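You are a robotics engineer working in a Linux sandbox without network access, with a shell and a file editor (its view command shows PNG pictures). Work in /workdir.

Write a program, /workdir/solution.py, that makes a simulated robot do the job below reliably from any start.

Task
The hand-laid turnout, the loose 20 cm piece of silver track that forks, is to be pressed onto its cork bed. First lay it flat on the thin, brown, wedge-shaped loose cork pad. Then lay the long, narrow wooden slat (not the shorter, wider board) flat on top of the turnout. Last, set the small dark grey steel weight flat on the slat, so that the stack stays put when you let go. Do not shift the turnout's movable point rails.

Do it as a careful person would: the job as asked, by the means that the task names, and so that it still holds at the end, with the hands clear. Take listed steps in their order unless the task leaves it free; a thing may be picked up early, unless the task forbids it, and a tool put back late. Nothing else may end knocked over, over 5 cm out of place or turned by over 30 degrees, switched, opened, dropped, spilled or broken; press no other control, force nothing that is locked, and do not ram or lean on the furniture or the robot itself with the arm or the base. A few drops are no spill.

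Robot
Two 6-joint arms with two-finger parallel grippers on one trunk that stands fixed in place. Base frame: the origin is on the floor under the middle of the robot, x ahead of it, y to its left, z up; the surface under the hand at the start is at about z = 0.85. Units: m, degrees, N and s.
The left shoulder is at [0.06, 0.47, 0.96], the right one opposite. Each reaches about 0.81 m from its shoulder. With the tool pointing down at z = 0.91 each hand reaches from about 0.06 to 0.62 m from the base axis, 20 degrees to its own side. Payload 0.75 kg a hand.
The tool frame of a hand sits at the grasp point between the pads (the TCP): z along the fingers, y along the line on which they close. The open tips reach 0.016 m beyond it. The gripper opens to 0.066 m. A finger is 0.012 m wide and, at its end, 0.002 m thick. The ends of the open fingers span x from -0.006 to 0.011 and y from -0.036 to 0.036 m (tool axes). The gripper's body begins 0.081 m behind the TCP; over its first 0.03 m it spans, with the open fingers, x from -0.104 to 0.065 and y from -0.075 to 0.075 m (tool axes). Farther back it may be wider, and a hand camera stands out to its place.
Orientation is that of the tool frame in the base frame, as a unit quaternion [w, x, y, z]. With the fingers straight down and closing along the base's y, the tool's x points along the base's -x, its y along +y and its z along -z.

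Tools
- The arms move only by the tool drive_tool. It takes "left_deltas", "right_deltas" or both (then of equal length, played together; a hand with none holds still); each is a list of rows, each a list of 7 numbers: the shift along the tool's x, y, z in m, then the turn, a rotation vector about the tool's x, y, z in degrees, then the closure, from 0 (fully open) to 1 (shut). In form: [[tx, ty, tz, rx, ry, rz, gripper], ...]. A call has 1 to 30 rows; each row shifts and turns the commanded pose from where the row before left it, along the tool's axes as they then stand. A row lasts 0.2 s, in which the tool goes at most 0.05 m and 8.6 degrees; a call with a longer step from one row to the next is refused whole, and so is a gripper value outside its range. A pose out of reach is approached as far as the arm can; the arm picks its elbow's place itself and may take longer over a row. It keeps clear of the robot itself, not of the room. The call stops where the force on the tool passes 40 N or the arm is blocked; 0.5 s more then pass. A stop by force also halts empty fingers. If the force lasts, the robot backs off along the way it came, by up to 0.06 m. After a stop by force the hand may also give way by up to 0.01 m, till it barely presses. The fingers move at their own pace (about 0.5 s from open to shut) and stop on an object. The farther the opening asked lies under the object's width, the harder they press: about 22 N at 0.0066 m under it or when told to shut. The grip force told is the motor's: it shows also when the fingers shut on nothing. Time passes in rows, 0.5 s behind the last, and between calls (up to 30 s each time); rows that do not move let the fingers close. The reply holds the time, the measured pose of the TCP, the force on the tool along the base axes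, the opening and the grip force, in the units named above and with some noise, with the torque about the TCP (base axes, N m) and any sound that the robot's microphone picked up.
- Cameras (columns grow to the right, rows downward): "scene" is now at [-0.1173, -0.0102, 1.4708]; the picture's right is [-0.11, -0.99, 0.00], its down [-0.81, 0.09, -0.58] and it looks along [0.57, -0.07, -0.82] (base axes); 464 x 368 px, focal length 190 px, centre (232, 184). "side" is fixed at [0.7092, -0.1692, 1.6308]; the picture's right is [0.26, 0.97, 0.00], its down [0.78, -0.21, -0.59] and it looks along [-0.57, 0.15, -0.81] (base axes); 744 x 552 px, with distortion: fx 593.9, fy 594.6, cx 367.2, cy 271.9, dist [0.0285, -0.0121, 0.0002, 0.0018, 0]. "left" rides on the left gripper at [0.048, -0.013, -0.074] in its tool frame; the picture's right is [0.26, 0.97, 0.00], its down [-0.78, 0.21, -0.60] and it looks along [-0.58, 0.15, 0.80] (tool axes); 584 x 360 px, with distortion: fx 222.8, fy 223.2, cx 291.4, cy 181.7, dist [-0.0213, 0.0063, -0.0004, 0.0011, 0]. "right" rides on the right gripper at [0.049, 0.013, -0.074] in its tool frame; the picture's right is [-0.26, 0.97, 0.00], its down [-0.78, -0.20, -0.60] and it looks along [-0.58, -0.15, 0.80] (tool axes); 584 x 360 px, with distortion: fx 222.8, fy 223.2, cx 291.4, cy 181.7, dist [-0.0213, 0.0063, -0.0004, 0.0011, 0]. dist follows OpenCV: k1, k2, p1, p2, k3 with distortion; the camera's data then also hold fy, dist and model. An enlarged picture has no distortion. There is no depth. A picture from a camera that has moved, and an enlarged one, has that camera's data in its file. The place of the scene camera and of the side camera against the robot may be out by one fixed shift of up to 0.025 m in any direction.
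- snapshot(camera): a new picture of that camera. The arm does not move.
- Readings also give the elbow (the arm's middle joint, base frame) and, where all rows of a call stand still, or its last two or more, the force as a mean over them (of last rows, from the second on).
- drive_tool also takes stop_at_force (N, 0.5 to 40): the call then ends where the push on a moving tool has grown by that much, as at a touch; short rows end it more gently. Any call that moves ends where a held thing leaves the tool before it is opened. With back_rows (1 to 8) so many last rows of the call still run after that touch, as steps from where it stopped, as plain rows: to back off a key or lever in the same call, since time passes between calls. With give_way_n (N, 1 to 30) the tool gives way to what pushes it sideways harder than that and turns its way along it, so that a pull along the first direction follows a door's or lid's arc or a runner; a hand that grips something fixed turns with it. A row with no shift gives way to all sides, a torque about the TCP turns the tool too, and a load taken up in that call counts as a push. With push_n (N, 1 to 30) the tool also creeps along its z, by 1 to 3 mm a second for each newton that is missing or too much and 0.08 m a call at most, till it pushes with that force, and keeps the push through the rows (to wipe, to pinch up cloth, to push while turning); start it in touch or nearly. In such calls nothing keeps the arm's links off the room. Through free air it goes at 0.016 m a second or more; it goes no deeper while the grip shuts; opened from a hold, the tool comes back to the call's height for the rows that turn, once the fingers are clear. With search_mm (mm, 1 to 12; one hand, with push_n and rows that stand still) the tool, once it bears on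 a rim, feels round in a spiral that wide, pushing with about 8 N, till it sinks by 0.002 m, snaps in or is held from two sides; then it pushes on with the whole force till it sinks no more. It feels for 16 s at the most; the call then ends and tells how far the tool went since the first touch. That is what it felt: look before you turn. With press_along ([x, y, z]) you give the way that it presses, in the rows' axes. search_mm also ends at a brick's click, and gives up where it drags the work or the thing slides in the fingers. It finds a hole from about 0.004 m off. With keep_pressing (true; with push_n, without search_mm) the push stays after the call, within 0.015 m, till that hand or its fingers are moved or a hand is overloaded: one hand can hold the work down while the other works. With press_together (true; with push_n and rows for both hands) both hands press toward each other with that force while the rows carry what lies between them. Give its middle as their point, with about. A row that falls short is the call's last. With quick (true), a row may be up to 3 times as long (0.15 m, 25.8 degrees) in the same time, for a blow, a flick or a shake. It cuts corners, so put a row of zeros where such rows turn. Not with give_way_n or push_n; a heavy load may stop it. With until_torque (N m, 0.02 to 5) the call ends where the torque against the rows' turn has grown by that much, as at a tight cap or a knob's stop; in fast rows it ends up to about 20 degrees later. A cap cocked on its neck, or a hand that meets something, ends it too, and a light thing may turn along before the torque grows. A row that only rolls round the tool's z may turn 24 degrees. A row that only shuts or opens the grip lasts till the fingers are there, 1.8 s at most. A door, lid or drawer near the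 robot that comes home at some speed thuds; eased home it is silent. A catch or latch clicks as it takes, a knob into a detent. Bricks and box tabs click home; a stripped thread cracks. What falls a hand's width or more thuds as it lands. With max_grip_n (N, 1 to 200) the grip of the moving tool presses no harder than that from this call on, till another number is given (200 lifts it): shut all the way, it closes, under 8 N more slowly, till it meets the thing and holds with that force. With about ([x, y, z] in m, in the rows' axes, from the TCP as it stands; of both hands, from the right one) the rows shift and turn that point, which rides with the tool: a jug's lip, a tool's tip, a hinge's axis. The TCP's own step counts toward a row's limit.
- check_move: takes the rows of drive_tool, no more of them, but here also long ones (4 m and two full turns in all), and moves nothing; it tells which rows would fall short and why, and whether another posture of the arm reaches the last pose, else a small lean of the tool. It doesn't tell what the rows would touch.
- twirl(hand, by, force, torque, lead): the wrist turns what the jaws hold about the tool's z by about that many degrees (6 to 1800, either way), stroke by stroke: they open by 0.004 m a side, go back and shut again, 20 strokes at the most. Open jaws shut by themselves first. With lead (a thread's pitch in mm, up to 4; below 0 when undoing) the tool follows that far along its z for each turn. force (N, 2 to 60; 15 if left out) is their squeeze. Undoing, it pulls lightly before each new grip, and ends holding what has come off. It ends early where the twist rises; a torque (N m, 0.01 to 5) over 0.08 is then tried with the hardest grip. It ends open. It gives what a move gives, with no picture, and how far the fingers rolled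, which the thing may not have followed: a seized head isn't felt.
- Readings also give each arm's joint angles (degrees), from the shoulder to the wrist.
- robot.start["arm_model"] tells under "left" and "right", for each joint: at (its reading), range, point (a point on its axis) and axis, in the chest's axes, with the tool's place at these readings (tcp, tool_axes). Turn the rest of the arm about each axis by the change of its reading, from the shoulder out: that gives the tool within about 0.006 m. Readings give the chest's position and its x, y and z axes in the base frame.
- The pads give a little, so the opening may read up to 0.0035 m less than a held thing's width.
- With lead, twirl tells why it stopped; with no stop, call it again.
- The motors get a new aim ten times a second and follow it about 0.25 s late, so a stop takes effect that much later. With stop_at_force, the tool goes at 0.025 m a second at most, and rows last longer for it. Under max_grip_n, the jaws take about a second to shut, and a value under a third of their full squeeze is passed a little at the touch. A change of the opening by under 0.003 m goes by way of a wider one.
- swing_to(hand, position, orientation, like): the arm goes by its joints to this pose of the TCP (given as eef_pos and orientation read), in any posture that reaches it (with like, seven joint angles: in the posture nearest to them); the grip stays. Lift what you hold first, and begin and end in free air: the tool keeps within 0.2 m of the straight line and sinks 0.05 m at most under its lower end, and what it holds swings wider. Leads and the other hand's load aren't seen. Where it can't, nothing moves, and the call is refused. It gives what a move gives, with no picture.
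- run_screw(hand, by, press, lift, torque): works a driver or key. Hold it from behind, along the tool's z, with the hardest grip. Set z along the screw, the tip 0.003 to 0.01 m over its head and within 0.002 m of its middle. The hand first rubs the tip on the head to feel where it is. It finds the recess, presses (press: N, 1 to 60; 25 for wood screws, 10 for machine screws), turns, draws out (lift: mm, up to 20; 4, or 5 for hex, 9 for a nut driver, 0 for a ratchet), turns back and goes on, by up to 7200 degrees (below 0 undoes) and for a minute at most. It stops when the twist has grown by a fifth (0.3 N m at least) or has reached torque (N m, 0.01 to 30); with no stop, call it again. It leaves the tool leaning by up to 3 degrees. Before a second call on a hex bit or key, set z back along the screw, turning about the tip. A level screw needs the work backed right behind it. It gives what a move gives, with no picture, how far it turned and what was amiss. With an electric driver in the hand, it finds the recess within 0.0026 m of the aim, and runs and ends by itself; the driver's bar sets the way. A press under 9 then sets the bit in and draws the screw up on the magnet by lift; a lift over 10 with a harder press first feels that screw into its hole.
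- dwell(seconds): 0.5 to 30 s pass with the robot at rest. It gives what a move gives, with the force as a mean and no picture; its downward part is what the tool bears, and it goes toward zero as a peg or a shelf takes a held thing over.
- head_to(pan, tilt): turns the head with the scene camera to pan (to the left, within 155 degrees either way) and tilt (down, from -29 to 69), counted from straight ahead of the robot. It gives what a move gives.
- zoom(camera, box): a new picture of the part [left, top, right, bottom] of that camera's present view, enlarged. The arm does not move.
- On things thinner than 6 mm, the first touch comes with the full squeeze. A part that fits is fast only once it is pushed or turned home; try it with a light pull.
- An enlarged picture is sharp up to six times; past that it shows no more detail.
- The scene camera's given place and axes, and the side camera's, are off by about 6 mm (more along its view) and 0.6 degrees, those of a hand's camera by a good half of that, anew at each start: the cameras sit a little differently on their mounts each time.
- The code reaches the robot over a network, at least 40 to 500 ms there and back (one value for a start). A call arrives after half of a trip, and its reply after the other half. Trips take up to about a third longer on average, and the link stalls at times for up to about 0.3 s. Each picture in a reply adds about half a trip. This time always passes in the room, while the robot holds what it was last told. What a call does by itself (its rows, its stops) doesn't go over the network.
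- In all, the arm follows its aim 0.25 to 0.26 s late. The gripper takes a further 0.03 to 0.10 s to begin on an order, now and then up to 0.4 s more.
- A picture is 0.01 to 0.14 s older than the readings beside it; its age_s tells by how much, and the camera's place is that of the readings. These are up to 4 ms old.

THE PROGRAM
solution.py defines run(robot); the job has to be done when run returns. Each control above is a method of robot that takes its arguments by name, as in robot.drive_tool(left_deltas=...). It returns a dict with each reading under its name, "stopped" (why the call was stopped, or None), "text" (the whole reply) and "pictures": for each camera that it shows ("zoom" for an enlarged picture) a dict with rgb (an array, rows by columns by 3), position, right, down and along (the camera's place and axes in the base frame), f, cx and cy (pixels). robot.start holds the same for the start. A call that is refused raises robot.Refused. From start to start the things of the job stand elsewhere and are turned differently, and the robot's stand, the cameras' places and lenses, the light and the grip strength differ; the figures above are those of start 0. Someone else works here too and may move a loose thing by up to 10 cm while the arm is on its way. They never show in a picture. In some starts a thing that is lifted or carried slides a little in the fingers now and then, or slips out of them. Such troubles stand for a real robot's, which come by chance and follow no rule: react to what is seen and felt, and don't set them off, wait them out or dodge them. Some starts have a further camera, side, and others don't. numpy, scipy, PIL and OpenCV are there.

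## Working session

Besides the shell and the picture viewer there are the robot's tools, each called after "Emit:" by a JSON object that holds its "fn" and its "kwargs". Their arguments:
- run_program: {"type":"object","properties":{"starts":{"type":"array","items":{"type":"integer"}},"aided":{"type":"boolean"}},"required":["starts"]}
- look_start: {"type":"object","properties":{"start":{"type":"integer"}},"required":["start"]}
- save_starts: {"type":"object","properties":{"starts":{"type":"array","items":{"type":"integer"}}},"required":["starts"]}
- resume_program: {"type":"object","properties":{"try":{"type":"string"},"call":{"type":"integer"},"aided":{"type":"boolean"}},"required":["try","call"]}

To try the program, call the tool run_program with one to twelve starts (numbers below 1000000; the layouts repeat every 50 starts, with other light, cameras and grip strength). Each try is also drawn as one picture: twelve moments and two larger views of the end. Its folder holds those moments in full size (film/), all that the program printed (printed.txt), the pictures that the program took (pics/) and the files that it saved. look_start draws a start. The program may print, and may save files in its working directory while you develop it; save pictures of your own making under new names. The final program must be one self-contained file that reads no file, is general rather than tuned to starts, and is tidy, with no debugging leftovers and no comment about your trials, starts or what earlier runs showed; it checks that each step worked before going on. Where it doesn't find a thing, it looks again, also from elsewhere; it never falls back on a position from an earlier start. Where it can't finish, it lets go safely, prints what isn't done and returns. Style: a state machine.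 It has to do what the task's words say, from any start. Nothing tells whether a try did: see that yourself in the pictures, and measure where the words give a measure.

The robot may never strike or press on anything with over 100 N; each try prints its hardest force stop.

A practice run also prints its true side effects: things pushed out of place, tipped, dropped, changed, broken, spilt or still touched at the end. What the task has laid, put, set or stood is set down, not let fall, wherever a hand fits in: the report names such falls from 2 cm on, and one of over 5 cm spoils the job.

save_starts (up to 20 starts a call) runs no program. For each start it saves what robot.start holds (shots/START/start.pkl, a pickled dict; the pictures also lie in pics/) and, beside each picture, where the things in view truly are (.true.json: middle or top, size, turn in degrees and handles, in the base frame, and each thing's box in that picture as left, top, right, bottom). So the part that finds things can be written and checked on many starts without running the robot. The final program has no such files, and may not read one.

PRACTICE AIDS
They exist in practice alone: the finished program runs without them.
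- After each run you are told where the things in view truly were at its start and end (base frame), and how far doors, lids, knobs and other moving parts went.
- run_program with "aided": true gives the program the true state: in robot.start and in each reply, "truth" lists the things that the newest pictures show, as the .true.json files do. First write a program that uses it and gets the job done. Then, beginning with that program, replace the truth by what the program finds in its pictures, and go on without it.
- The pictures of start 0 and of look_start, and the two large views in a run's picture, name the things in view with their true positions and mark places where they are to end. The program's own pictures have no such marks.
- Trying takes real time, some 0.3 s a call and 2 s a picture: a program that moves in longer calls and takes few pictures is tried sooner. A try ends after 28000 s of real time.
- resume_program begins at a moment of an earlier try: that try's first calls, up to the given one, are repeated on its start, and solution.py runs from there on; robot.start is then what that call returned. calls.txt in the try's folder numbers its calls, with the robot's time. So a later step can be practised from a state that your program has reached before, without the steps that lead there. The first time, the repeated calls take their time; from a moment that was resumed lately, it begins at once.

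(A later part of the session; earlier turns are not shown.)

Emit:
{"fn": "run_program", "kwargs": {"starts": [40,41,42,43,44,45,46,47,48,49], "aided": false}}

```text
start 40: the program ran to its end; ended at 268 s after 198 calls; force stops 0; side effects: none; picture: runs/039_start40/film.png
truly, at the start (base frame, m): hand-laid turnout middle [0.359, 0.04, 0.851], turned -90.0 degrees; cork turnout pad middle [0.33, -0.148, 0.851], turned 68.0 degrees; wooden slat middle [0.432, 0.272, 0.852], turned 69.0 degrees; steel gluing weight middle [0.364, 0.107, 0.86], turned -43.0 degrees; throw bar middle [0.273, 0.052, 0.851], slid to 0.0 (shut 0.0, open 0.002); point blades middle [0.326, 0.048, 0.852], turned to 0.0 degrees (shut 0.0, open 1.0); sanding block middle [0.535, 0.375, 0.865], turned -86.0 degrees; glue spreader middle [0.61, 0.18, 0.852], turned -90.0 degrees; track cleaning block middle [0.615, 0.38, 0.859], turned -82.0 degrees; scrap of sandpaper middle [0.62, 0.126, 0.852]; spool of solder middle [0.598, 0.48, 0.866], turned -90.0 degrees; basswood tie board middle [0.522, -0.28, 0.851], turned -90.0 degrees; needle file middle [0.629, 0.012, 0.851], turned -55.0 degrees; offcut of ties middle [0.565, 0.56, 0.851], turned -75.0 degrees; nippers handle middle [0.724, 0.22, 0.857], turned to -0.0 degrees (shut 0.0, open 56.0); pencil middle [0.515, 0.6, 0.854], turned -87.0 degrees
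truly, at the end (base frame, m): hand-laid turnout middle [0.34, -0.15, 0.854], turned -15.0 degrees; cork turnout pad middle [0.33, -0.148, 0.851], turned 68.0 degrees; wooden slat middle [0.334, -0.15, 0.858], turned 72.0 degrees; steel gluing weight middle [0.333, -0.149, 0.87], turned -108.0 degrees; tie stain jar lid middle [0.39, -0.51, 0.895], turned -90.0 degrees; art brush middle [0.39, -0.435, 0.855], turned -2.0 degrees; tie stain jar middle [0.39, -0.51, 0.874], turned -90.0 degrees; point blades middle [0.323, -0.179, 0.855], turned to 0.0 degrees (shut 0.0, open 1.0); teaspoon middle [0.29, -0.55, 0.857], turned -85.0 degrees; paper cup middle [0.39, -0.64, 0.906], turned -90.0 degrees; tumbler middle [0.49, -0.55, 0.896], turned -90.0 degrees; sanding block middle [0.535, 0.375, 0.865], turned -86.0 degrees; basswood tie board middle [0.522, -0.28, 0.851], turned -90.0 degrees; sponge middle [0.59, -0.48, 0.866]; pencil middle [0.515, 0.6, 0.854], turned -87.0 degrees; track cleaning block middle [0.615, 0.38, 0.859], turned -82.0 degrees
truly, parts that move: throw bar slides from 0 (shut) to 2 (open) mm: 0 at the start, 0 to 0 on the way, 0 at the end; point blades turns from 0 (shut) to 1 (open) degrees: 0 at the start, 0 to 0 on the way, 0 at the end; nippers handle turns from 0 (shut) to 56 (open) degrees: -0 at the start, -0 to -0 on the way, -0 at the end
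Done: turnout on the cork pad, slat on the turnout, weight on the slat.

start 41: the program ran to its end; ended at 269 s after 169 calls; force stops 0; side effects: none; picture: runs/039_start41/film.png
truly, at the start (base frame, m): hand-laid turnout middle [0.359, -0.06, 0.851], turned -90.0 degrees; cork turnout pad middle [0.456, -0.203, 0.851], turned -56.0 degrees; wooden slat middle [0.474, 0.088, 0.852], turned 6.0 degrees; steel gluing weight middle [0.421, 0.16, 0.86], turned 108.0 degrees; point blades middle [0.326, -0.052, 0.852], turned to 0.0 degrees (shut 0.0, open 1.0); throw bar middle [0.273, -0.048, 0.851], slid to 0.0 (shut 0.0, open 0.002); sanding block middle [0.535, 0.275, 0.865], turned -86.0 degrees; tie stub middle [0.585, 0.074, 0.851], turned -40.0 degrees; glue spreader middle [0.61, 0.08, 0.852], turned -90.0 degrees; basswood tie board middle [0.522, -0.38, 0.851], turned -90.0 degrees; scrap of sandpaper middle [0.62, 0.026, 0.852]; dried glue flake middle [0.626, -0.116, 0.85], turned -90.0 degrees; needle file middle [0.629, -0.088, 0.851], turned -55.0 degrees; track cleaning block middle [0.615, 0.28, 0.859], turned -82.0 degrees; spool of solder middle [0.598, 0.38, 0.866], turned -90.0 degrees; art brush middle [0.39, -0.535, 0.855], turned -2.0 degrees
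truly, at the end (base frame, m): hand-laid turnout middle [0.449, -0.21, 0.854], turned -139.0 degrees; cork turnout pad middle [0.456, -0.203, 0.851], turned -57.0 degrees; wooden slat middle [0.451, -0.204, 0.858], turned -52.0 degrees; steel gluing weight middle [0.451, -0.205, 0.87], turned 127.0 degrees; art brush middle [0.39, -0.535, 0.855], turned -2.0 degrees; tie stain jar lid middle [0.39, -0.61, 0.895], turned -90.0 degrees; point blades middle [0.433, -0.18, 0.855], turned to 0.0 degrees (shut 0.0, open 1.0); tie stain jar middle [0.39, -0.61, 0.874], turned -90.0 degrees; basswood tie board middle [0.522, -0.38, 0.851], turned -90.0 degrees; throw bar middle [0.401, -0.138, 0.854], slid to 0.0 (shut 0.0, open 0.002); sanding block middle [0.535, 0.275, 0.865], turned -86.0 degrees; pencil middle [0.515, 0.5, 0.854], turned -87.0 degrees; teaspoon middle [0.29, -0.65, 0.857], turned -85.0 degrees; spool of solder middle [0.598, 0.38, 0.866], turned -90.0 degrees; tumbler middle [0.49, -0.65, 0.896], turned -90.0 degrees; track cleaning block middle [0.615, 0.28, 0.859], turned -82.0 degrees
truly, parts that move: point blades turns from 0 (shut) to 1 (open) degrees: 0 at the start, 0 to 0 on the way, 0 at the end; throw bar slides from 0 (shut) to 2 (open) mm: 0 at the start, 0 to 0 on the way, 0 at the end; nippers handle turns from 0 (shut) to 56 (open) degrees: -0 at the start, -0 to -0 on the way, -0 at the end
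Done: turnout on the cork pad, slat on the turnout, weight on the slat.

start 42: the program ran to its end; ended at 265 s after 170 calls; force stops 0; side effects: none; picture: runs/039_start42/film.png
truly, at the start (base frame, m): hand-laid turnout middle [0.309, -0.06, 0.851], turned -90.0 degrees; cork turnout pad middle [0.401, -0.193, 0.851], turned -110.0 degrees; wooden slat middle [0.45, 0.117, 0.852], turned 79.0 degrees; steel gluing weight middle [0.378, 0.071, 0.86], turned -85.0 degrees; point blades middle [0.276, -0.052, 0.852], turned to 0.0 degrees (shut 0.0, open 1.0); throw bar middle [0.223, -0.048, 0.851], slid to 0.0 (shut 0.0, open 0.002); dried glue flake middle [0.576, -0.116, 0.85], turned -90.0 degrees; needle file middle [0.579, -0.088, 0.851], turned -55.0 degrees; tie stub middle [0.535, 0.074, 0.851], turned -40.0 degrees; scrap of sandpaper middle [0.57, 0.026, 0.852]; basswood tie board middle [0.472, -0.38, 0.851], turned -90.0 degrees; sanding block middle [0.485, 0.275, 0.865], turned -86.0 degrees; glue spreader middle [0.56, 0.08, 0.852], turned -90.0 degrees; white styrene chip middle [0.662, -0.053, 0.851], turned -90.0 degrees; black plastic chip middle [0.677, -0.098, 0.851], turned -90.0 degrees; yellow foam shim middle [0.671, -0.041, 0.851], turned -90.0 degrees
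truly, at the end (base frame, m): hand-laid turnout middle [0.391, -0.19, 0.854], turned 167.0 degrees; cork turnout pad middle [0.401, -0.193, 0.851], turned -110.0 degrees; wooden slat middle [0.397, -0.19, 0.858], turned 74.0 degrees; steel gluing weight middle [0.398, -0.191, 0.87], turned -106.0 degrees; art brush middle [0.34, -0.535, 0.855], turned -2.0 degrees; tie stain jar lid middle [0.34, -0.61, 0.895], turned -90.0 degrees; basswood tie board middle [0.472, -0.38, 0.851], turned -90.0 degrees; sanding block middle [0.485, 0.275, 0.865], turned -86.0 degrees; tie stain jar middle [0.34, -0.61, 0.874], turned -90.0 degrees; pencil middle [0.465, 0.5, 0.854], turned -87.0 degrees; point blades middle [0.407, -0.16, 0.855], turned to 0.0 degrees (shut 0.0, open 1.0); spool of solder middle [0.548, 0.38, 0.866], turned -90.0 degrees; teaspoon middle [0.24, -0.65, 0.857], turned -85.0 degrees; throw bar middle [0.422, -0.11, 0.854], slid to 0.0 (shut 0.0, open 0.002); tumbler middle [0.44, -0.65, 0.896], turned -90.0 degrees; track cleaning block middle [0.565, 0.28, 0.859], turned -82.0 degrees
truly, parts that move: point blades turns from 0 (shut) to 1 (open) degrees: 0 at the start, 0 to 0 on the way, 0 at the end; throw bar slides from 0 (shut) to 2 (open) mm: 0 at the start, 0 to 0 on the way, 0 at the end; nippers handle turns from 0 (shut) to 56 (open) degrees: -0 at the start, -0 to -0 on the way, -0 at the end
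approach: the slat is not where it was
Done: turnout on the cork pad, slat on the turnout, weight on the slat.

start 43: the program ran to its end; ended at 393 s after 284 calls; force stops 0; side effects: none; picture: runs/039_start43/film.png
truly, at the start (base frame, m): hand-laid turnout middle [0.309, 0.04, 0.851], turned -90.0 degrees; cork turnout pad middle [0.404, -0.135, 0.851], turned 46.0 degrees; wooden slat middle [0.298, 0.206, 0.852], turned 112.0 degrees; steel gluing weight middle [0.207, 0.227, 0.86], turned -117.0 degrees; point blades middle [0.276, 0.048, 0.852], turned to 0.0 degrees (shut 0.0, open 1.0); throw bar middle [0.223, 0.051, 0.851], slid to 0.0 (shut 0.0, open 0.002); sanding block middle [0.485, 0.375, 0.865], turned -86.0 degrees; glue spreader middle [0.56, 0.18, 0.852], turned -90.0 degrees; track cleaning block middle [0.565, 0.38, 0.859], turned -82.0 degrees; needle file middle [0.579, 0.011, 0.851], turned -55.0 degrees; scrap of sandpaper middle [0.57, 0.126, 0.852]; basswood tie board middle [0.472, -0.28, 0.851], turned -90.0 degrees; spool of solder middle [0.548, 0.48, 0.866], turned -90.0 degrees; nippers handle middle [0.674, 0.22, 0.857], turned to -0.0 degrees (shut 0.0, open 56.0); white styrene chip middle [0.662, 0.047, 0.851], turned -90.0 degrees; pencil middle [0.465, 0.6, 0.854], turned -87.0 degrees
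truly, at the end (base frame, m): hand-laid turnout middle [0.412, -0.14, 0.854], turned -37.0 degrees; cork turnout pad middle [0.404, -0.135, 0.851], turned 46.0 degrees; wooden slat middle [0.405, -0.139, 0.858], turned 50.0 degrees; steel gluing weight middle [0.405, -0.137, 0.87], turned -130.0 degrees; tie stain jar lid middle [0.34, -0.51, 0.895], turned -90.0 degrees; art brush middle [0.34, -0.435, 0.855], turned -2.0 degrees; tie stain jar middle [0.34, -0.51, 0.874], turned -90.0 degrees; throw bar middle [0.352, -0.202, 0.854], slid to 0.0 (shut 0.0, open 0.002); teaspoon middle [0.24, -0.55, 0.857], turned -85.0 degrees; sanding block middle [0.485, 0.375, 0.865], turned -86.0 degrees; tumbler middle [0.44, -0.55, 0.896], turned -90.0 degrees; basswood tie board middle [0.472, -0.28, 0.851], turned -90.0 degrees; point blades middle [0.386, -0.162, 0.855], turned to 0.0 degrees (shut 0.0, open 1.0); paper cup middle [0.34, -0.64, 0.906], turned -90.0 degrees; sponge middle [0.54, -0.48, 0.866]; track cleaning block middle [0.565, 0.38, 0.859], turned -82.0 degrees
truly, parts that move: point blades turns from 0 (shut) to 1 (open) degrees: 0 at the start, 0 to 0 on the way, 0 at the end; throw bar slides from 0 (shut) to 2 (open) mm: 0 at the start, 0 to 0 on the way, 0 at the end; nippers handle turns from 0 (shut) to 56 (open) degrees: -0 at the start, -0 to -0 on the way, -0 at the end
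transport: right arm: stopped in row 5 (right hand): the held thing left the tool; the commanded pose is now the measured one
Done: turnout on the cork pad, slat on the turnout, weight on the slat.

start 44: the program ran to its end; ended at 179 s after 133 calls; force stops 0; side effects: none; picture: runs/039_start44/film.png
truly, at the start (base frame, m): hand-laid turnout middle [0.359, -0.06, 0.851], turned -90.0 degrees; cork turnout pad middle [0.465, -0.156, 0.851], turned -127.0 degrees; wooden slat middle [0.427, 0.079, 0.852], turned 85.0 degrees; steel gluing weight middle [0.283, 0.069, 0.86], turned -74.0 degrees; point blades middle [0.326, -0.052, 0.852], turned to 0.0 degrees (shut 0.0, open 1.0); throw bar middle [0.273, -0.049, 0.851], slid to 0.0 (shut 0.0, open 0.002); basswood tie board middle [0.522, -0.38, 0.851], turned -90.0 degrees; dried glue flake middle [0.626, -0.116, 0.85], turned -90.0 degrees; needle file middle [0.629, -0.089, 0.851], turned -55.0 degrees; scrap of sandpaper middle [0.62, 0.026, 0.852]; art brush middle [0.39, -0.535, 0.855], turned -2.0 degrees; sanding block middle [0.535, 0.275, 0.865], turned -86.0 degrees; black plastic chip middle [0.727, -0.098, 0.851], turned -90.0 degrees; glue spreader middle [0.61, 0.08, 0.852], turned -90.0 degrees; yellow foam shim middle [0.721, -0.041, 0.851], turned -90.0 degrees; tie stain jar lid middle [0.39, -0.61, 0.895], turned -90.0 degrees
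truly, at the end (base frame, m): hand-laid turnout middle [0.455, -0.152, 0.854], turned 150.0 degrees; cork turnout pad middle [0.465, -0.156, 0.851], turned -127.0 degrees; wooden slat middle [0.459, -0.156, 0.858], turned 57.0 degrees; steel gluing weight middle [0.46, -0.154, 0.87], turned -124.0 degrees; art brush middle [0.39, -0.535, 0.855], turned -2.0 degrees; tie stain jar lid middle [0.39, -0.61, 0.895], turned -90.0 degrees; tie stain jar middle [0.39, -0.61, 0.874], turned -90.0 degrees; basswood tie board middle [0.522, -0.38, 0.851], turned -90.0 degrees; sanding block middle [0.535, 0.275, 0.865], turned -86.0 degrees; pencil middle [0.515, 0.5, 0.854], turned -87.0 degrees; teaspoon middle [0.29, -0.65, 0.857], turned -85.0 degrees; point blades middle [0.479, -0.127, 0.855], turned to -0.0 degrees (shut 0.0, open 1.0); offcut of ties middle [0.565, 0.46, 0.851], turned -75.0 degrees; spool of solder middle [0.598, 0.38, 0.866], turned -90.0 degrees; tumbler middle [0.49, -0.65, 0.896], turned -90.0 degrees; offcut of ties middle [0.58, 0.495, 0.851], turned -35.0 degrees
truly, parts that move: point blades turns from 0 (shut) to 1 (open) degrees: 0 at the start, 0 to 0 on the way, -0 at the end; throw bar slides from 0 (shut) to 2 (open) mm: 0 at the start, 0 to 0 on the way, 0 at the end; nippers handle turns from 0 (shut) to 56 (open) degrees: -0 at the start, -0 to -0 on the way, -0 at the end
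Done: turnout on the cork pad, slat on the turnout, weight on the slat.

start 45: the program ran to its end; ended at 434 s after 298 calls; force stops 0; side effects: none; picture: runs/039_start45/film.png
truly, at the start (base frame, m): hand-laid turnout middle [0.309, -0.01, 0.851], turned -90.0 degrees; cork turnout pad middle [0.412, -0.144, 0.851], turned 137.0 degrees; wooden slat middle [0.479, 0.109, 0.852], turned -74.0 degrees; steel gluing weight middle [0.275, 0.175, 0.86], turned -139.0 degrees; point blades middle [0.276, -0.002, 0.852], turned to 0.0 degrees (shut 0.0, open 1.0); basswood tie board middle [0.472, -0.33, 0.851], turned -90.0 degrees; dried glue flake middle [0.576, -0.066, 0.85], turned -90.0 degrees; needle file middle [0.579, -0.039, 0.851], turned -55.0 degrees; sanding block middle [0.485, 0.325, 0.865], turned -86.0 degrees; tie stub middle [0.535, 0.124, 0.851], turned -40.0 degrees; glue spreader middle [0.56, 0.13, 0.852], turned -90.0 degrees; scrap of sandpaper middle [0.57, 0.076, 0.852]; track cleaning block middle [0.565, 0.33, 0.859], turned -82.0 degrees; white styrene chip middle [0.662, -0.003, 0.851], turned -90.0 degrees; black plastic chip middle [0.677, -0.048, 0.851], turned -90.0 degrees; art brush middle [0.34, -0.485, 0.855], turned -2.0 degrees
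truly, at the end (base frame, m): hand-laid turnout middle [0.419, -0.138, 0.854], turned 56.0 degrees; cork turnout pad middle [0.414, -0.146, 0.851], turned 138.0 degrees; wooden slat middle [0.415, -0.144, 0.858], turned -38.0 degrees; steel gluing weight middle [0.413, -0.145, 0.87], turned 142.0 degrees; tie stain jar lid middle [0.34, -0.56, 0.895], turned -90.0 degrees; art brush middle [0.34, -0.485, 0.855], turned -2.0 degrees; tie stain jar middle [0.34, -0.56, 0.874], turned -90.0 degrees; basswood tie board middle [0.472, -0.33, 0.851], turned -90.0 degrees; sanding block middle [0.485, 0.325, 0.865], turned -86.0 degrees; teaspoon middle [0.24, -0.6, 0.857], turned -85.0 degrees; tumbler middle [0.44, -0.6, 0.896], turned -90.0 degrees; point blades middle [0.442, -0.163, 0.855], turned to 0.0 degrees (shut 0.0, open 1.0); pencil middle [0.465, 0.55, 0.854], turned -87.0 degrees; spool of solder middle [0.548, 0.43, 0.866], turned -90.0 degrees; offcut of ties middle [0.515, 0.51, 0.851], turned -75.0 degrees; paper cup middle [0.34, -0.69, 0.906], turned -90.0 degrees
truly, parts that move: point blades turns from 0 (shut) to 1 (open) degrees: 0 at the start, 0 to 0 on the way, 0 at the end; throw bar slides from 0 (shut) to 2 (open) mm: 0 at the start, 0 to 0 on the way, 0 at the end; nippers handle turns from 0 (shut) to 56 (open) degrees: -0 at the start, -0 to -0 on the way, -0 at the end
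approach: the turnout is not where it was
transport: left arm: stopped in row 9 (left hand): the held thing left the tool; the commanded pose is now the measured one
transport: right arm: stopped in row 8 (right hand): the held thing left the tool; the commanded pose is now the measured one
grasp: left arm: stopped in row 6 (left hand): the held thing left the tool; the commanded pose is now the measured one
transport: left arm: stopped in row 8 (left hand): the held thing left the tool; the commanded pose is now the measured one
Done: turnout on the cork pad, slat on the turnout, weight on the slat.

start 46: the program ran to its end; ended at 168 s after 119 calls; force stops 0; side effects: none; picture: runs/039_start46/film.png
truly, at the start (base frame, m): hand-laid turnout middle [0.409, -0.01, 0.851], turned -90.0 degrees; cork turnout pad middle [0.488, -0.095, 0.851], turned 151.0 degrees; wooden slat middle [0.589, 0.053, 0.852], turned 86.0 degrees; steel gluing weight middle [0.447, 0.111, 0.86], turned 25.0 degrees; throw bar middle [0.323, 0.002, 0.851], slid to 0.0 (shut 0.0, open 0.002); point blades middle [0.376, -0.002, 0.852], turned to 0.0 degrees (shut 0.0, open 1.0); sanding block middle [0.585, 0.325, 0.865], turned -86.0 degrees; tie stub middle [0.635, 0.124, 0.851], turned -40.0 degrees; basswood tie board middle [0.572, -0.33, 0.851], turned -90.0 degrees; glue spreader middle [0.66, 0.13, 0.852], turned -90.0 degrees; scrap of sandpaper middle [0.67, 0.076, 0.852]; needle file middle [0.679, -0.038, 0.851], turned -55.0 degrees; track cleaning block middle [0.665, 0.33, 0.859], turned -82.0 degrees; art brush middle [0.44, -0.485, 0.855], turned -2.0 degrees
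truly, at the end (base frame, m): hand-laid turnout middle [0.491, -0.085, 0.854], turned 68.0 degrees; cork turnout pad middle [0.487, -0.097, 0.851], turned 151.0 degrees; wooden slat middle [0.589, 0.053, 0.852], turned 86.0 degrees; steel gluing weight middle [0.447, 0.111, 0.86], turned 25.0 degrees; tie stain jar lid middle [0.44, -0.56, 0.895], turned -90.0 degrees; art brush middle [0.44, -0.485, 0.855], turned -2.0 degrees; tie stain jar middle [0.44, -0.56, 0.874], turned -90.0 degrees; teaspoon middle [0.34, -0.6, 0.857], turned -85.0 degrees; basswood tie board middle [0.572, -0.33, 0.851], turned -90.0 degrees; sanding block middle [0.585, 0.325, 0.865], turned -86.0 degrees; paper cup middle [0.44, -0.69, 0.906], turned -90.0 degrees; tumbler middle [0.54, -0.6, 0.896], turned -90.0 degrees; pencil middle [0.565, 0.55, 0.854], turned -87.0 degrees
truly, parts that move: throw bar slides from 0 (shut) to 2 (open) mm: 0 at the start, 0 to 0 on the way, 0 at the end; point blades turns from 0 (shut) to 1 (open) degrees: 0 at the start, 0 to 0 on the way, 0 at the end; nippers handle turns from 0 (shut) to 56 (open) degrees: -0 at the start, -0 to -0 on the way, -0 at the end
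decide: no hand can bring the slat to its place
decide: no hand can bring the slat to its place
decide: no hand can bring the slat to its place
decide: no hand can bring the slat to its place
decide: no hand can bring the slat to its place
decide: no hand can bring the slat to its place
decide: no hand can bring the slat to its place
decide: no hand can bring the slat to its place
decide: no hand can bring the slat to its place
decide: no hand can bring the slat to its place
decide: no hand can bring the slat to its place
decide: no hand can bring the slat to its place
decide: no hand can bring the slat to its place
decide: no hand can bring the slat to its place
decide: no hand can bring the slat to its place
decide: no hand can bring the slat to its place
decide: no hand can bring the slat to its place
Not done: the slat is not seen lying on the turnout.
Not done: the weight is not seen lying on the slat.

start 47: the program ran to its end; ended at 188 s after 146 calls; force stops 0; side effects: none; picture: runs/039_start47/film.png
truly, at the start (base frame, m): hand-laid turnout middle [0.409, -0.06, 0.851], turned -90.0 degrees; cork turnout pad middle [0.326, -0.173, 0.851], turned 105.0 degrees; wooden slat middle [0.583, 0.044, 0.852], turned 101.0 degrees; steel gluing weight middle [0.449, 0.047, 0.86], turned 175.0 degrees; throw bar middle [0.323, -0.049, 0.851], slid to 0.0 (shut 0.0, open 0.002); point blades middle [0.376, -0.052, 0.852], turned to 0.0 degrees (shut 0.0, open 1.0); basswood tie board middle [0.572, -0.38, 0.851], turned -90.0 degrees; tie stub middle [0.635, 0.074, 0.851], turned -40.0 degrees; sanding block middle [0.585, 0.275, 0.865], turned -86.0 degrees; dried glue flake middle [0.676, -0.116, 0.85], turned -90.0 degrees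; needle file middle [0.679, -0.089, 0.851], turned -55.0 degrees; glue spreader middle [0.66, 0.08, 0.852], turned -90.0 degrees; art brush middle [0.44, -0.535, 0.855], turned -2.0 degrees; scrap of sandpaper middle [0.67, 0.026, 0.852]; track cleaning block middle [0.665, 0.28, 0.859], turned -82.0 degrees; tie stain jar lid middle [0.44, -0.61, 0.895], turned -90.0 degrees
truly, at the end (base frame, m): hand-laid turnout middle [0.335, -0.166, 0.854], turned 22.0 degrees; cork turnout pad middle [0.326, -0.173, 0.851], turned 105.0 degrees; wooden slat middle [0.328, -0.171, 0.858], turned 106.0 degrees; steel gluing weight middle [0.327, -0.17, 0.87], turned 106.0 degrees; throw bar middle [0.357, -0.249, 0.854], slid to 0.0 (shut 0.0, open 0.002); point blades middle [0.34, -0.199, 0.855], turned to 0.0 degrees (shut 0.0, open 1.0); art brush middle [0.44, -0.535, 0.855], turned -2.0 degrees; tie stain jar lid middle [0.44, -0.61, 0.895], turned -90.0 degrees; tie stain jar middle [0.44, -0.61, 0.874], turned -90.0 degrees; basswood tie board middle [0.572, -0.38, 0.851], turned -90.0 degrees; teaspoon middle [0.34, -0.65, 0.857], turned -85.0 degrees; sanding block middle [0.585, 0.275, 0.865], turned -86.0 degrees; pencil middle [0.565, 0.5, 0.854], turned -87.0 degrees
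truly, parts that move: throw bar slides from 0 (shut) to 2 (open) mm: 0 at the start, 0 to 0 on the way, 0 at the end; point blades turns from 0 (shut) to 1 (open) degrees: 0 at the start, 0 to 0 on the way, 0 at the end; nippers handle turns from 0 (shut) to 56 (open) degrees: -0 at the start, -0 to -0 on the way, -0 at the end
Done: turnout on the cork pad, slat on the turnout, weight on the slat.

start 48: the program ran to its end; ended at 218 s after 164 calls; force stops 0; side effects: none; picture: runs/039_start48/film.png
truly, at the start (base frame, m): hand-laid turnout middle [0.359, -0.01, 0.851], turned -90.0 degrees; cork turnout pad middle [0.344, -0.184, 0.851], turned -80.0 degrees; wooden slat middle [0.399, 0.198, 0.852], turned 17.0 degrees; steel gluing weight middle [0.398, 0.062, 0.86], turned 106.0 degrees; point blades middle [0.326, -0.002, 0.852], turned to 0.0 degrees (shut 0.0, open 1.0); throw bar middle [0.273, 0.001, 0.851], slid to 0.0 (shut 0.0, open 0.002); tie stub middle [0.585, 0.124, 0.851], turned -40.0 degrees; sanding block middle [0.535, 0.325, 0.865], turned -86.0 degrees; glue spreader middle [0.61, 0.13, 0.852], turned -90.0 degrees; scrap of sandpaper middle [0.62, 0.076, 0.852]; needle file middle [0.629, -0.039, 0.851], turned -55.0 degrees; track cleaning block middle [0.615, 0.33, 0.859], turned -82.0 degrees; dried glue flake middle [0.626, -0.066, 0.85], turned -90.0 degrees; basswood tie board middle [0.522, -0.33, 0.851], turned -90.0 degrees; nippers handle middle [0.724, 0.17, 0.857], turned to -0.0 degrees (shut 0.0, open 56.0); white styrene chip middle [0.712, -0.003, 0.851], turned -90.0 degrees
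truly, at the end (base frame, m): hand-laid turnout middle [0.332, -0.187, 0.854], turned -164.0 degrees; cork turnout pad middle [0.344, -0.184, 0.851], turned -80.0 degrees; wooden slat middle [0.337, -0.184, 0.858], turned -78.0 degrees; steel gluing weight middle [0.338, -0.184, 0.87], turned 102.0 degrees; tie stain jar lid middle [0.39, -0.56, 0.895], turned -90.0 degrees; art brush middle [0.39, -0.485, 0.855], turned -2.0 degrees; tie stain jar middle [0.39, -0.56, 0.874], turned -90.0 degrees; point blades middle [0.331, -0.153, 0.855], turned to 0.0 degrees (shut 0.0, open 1.0); teaspoon middle [0.29, -0.6, 0.857], turned -85.0 degrees; basswood tie board middle [0.522, -0.33, 0.851], turned -90.0 degrees; sanding block middle [0.535, 0.325, 0.865], turned -86.0 degrees; throw bar middle [0.32, -0.102, 0.854], slid to 0.0 (shut 0.0, open 0.002); tumbler middle [0.49, -0.6, 0.896], turned -90.0 degrees; pencil middle [0.515, 0.55, 0.854], turned -87.0 degrees; paper cup middle [0.39, -0.69, 0.906], turned -90.0 degrees; spool of solder middle [0.598, 0.43, 0.866], turned -90.0 degrees
truly, parts that move: point blades turns from 0 (shut) to 1 (open) degrees: 0 at the start, 0 to 0 on the way, 0 at the end; throw bar slides from 0 (shut) to 2 (open) mm: 0 at the start, 0 to 0 on the way, 0 at the end; nippers handle turns from 0 (shut) to 56 (open) degrees: -0 at the start, -0 to -0 on the way, -0 at the end
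Done: turnout on the cork pad, slat on the turnout, weight on the slat.

start 49: the program ran to its end; ended at 393 s after 230 calls; force stops 0; side effects: none; picture: runs/039_start49/film.png
truly, at the start (base frame, m): hand-laid turnout middle [0.309, -0.01, 0.851], turned -90.0 degrees; cork turnout pad middle [0.276, -0.209, 0.851], turned 41.0 degrees; wooden slat middle [0.308, 0.224, 0.852], turned -41.0 degrees; steel gluing weight middle [0.347, 0.084, 0.86], turned 36.0 degrees; point blades middle [0.276, -0.002, 0.852], turned to 0.0 degrees (shut 0.0, open 1.0); throw bar middle [0.223, 0.001, 0.851], slid to 0.0 (shut 0.0, open 0.002); tie stub middle [0.535, 0.124, 0.851], turned -40.0 degrees; glue spreader middle [0.56, 0.13, 0.852], turned -90.0 degrees; sanding block middle [0.485, 0.325, 0.865], turned -86.0 degrees; scrap of sandpaper middle [0.57, 0.076, 0.852]; basswood tie board middle [0.472, -0.33, 0.851], turned -90.0 degrees; needle file middle [0.579, -0.039, 0.851], turned -55.0 degrees; track cleaning block middle [0.565, 0.33, 0.859], turned -82.0 degrees; nippers handle middle [0.674, 0.17, 0.857], turned to -0.0 degrees (shut 0.0, open 56.0); white styrene chip middle [0.662, -0.003, 0.851], turned -90.0 degrees; art brush middle [0.34, -0.485, 0.855], turned -2.0 degrees
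truly, at the end (base frame, m): hand-laid turnout middle [0.282, -0.218, 0.854], turned -42.0 degrees; cork turnout pad middle [0.276, -0.209, 0.851], turned 41.0 degrees; wooden slat middle [0.277, -0.214, 0.858], turned -135.0 degrees; steel gluing weight middle [0.276, -0.215, 0.87], turned 44.0 degrees; throw bar middle [0.216, -0.273, 0.854], slid to 0.0001 (shut 0.0, open 0.002); point blades middle [0.254, -0.237, 0.855], turned to 0.1 degrees (shut 0.0, open 1.0); art brush middle [0.34, -0.485, 0.855], turned -2.0 degrees; tie stain jar lid middle [0.34, -0.56, 0.895], turned -90.0 degrees; tie stain jar middle [0.34, -0.56, 0.874], turned -90.0 degrees; basswood tie board middle [0.472, -0.33, 0.851], turned -90.0 degrees; sanding block middle [0.485, 0.325, 0.865], turned -86.0 degrees; teaspoon middle [0.24, -0.6, 0.857], turned -85.0 degrees; tumbler middle [0.44, -0.6, 0.896], turned -90.0 degrees; pencil middle [0.465, 0.55, 0.854], turned -87.0 degrees; spool of solder middle [0.548, 0.43, 0.866], turned -90.0 degrees; paper cup middle [0.34, -0.69, 0.906], turned -90.0 degrees
truly, parts that move: point blades turns from 0 (shut) to 1 (open) degrees: 0 at the start, 0 to 0.1 on the way, 0.1 at the end; throw bar slides from 0 (shut) to 2 (open) mm: 0 at the start, 0 to 0.1 on the way, 0.1 at the end; nippers handle turns from 0 (shut) to 56 (open) degrees: -0 at the start, -0 to -0 on the way, -0 at the end
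transport: right arm: stopped in row 21 (right hand): the held thing left the tool; the commanded pose is now the measured one
grasp: right arm: stopped in row 6 (right hand): the held thing left the tool; the commanded pose is now the measured one
grasp: the weight has slipped out
Done: turnout on the cork pad, slat on the turnout, weight on the slat.
```

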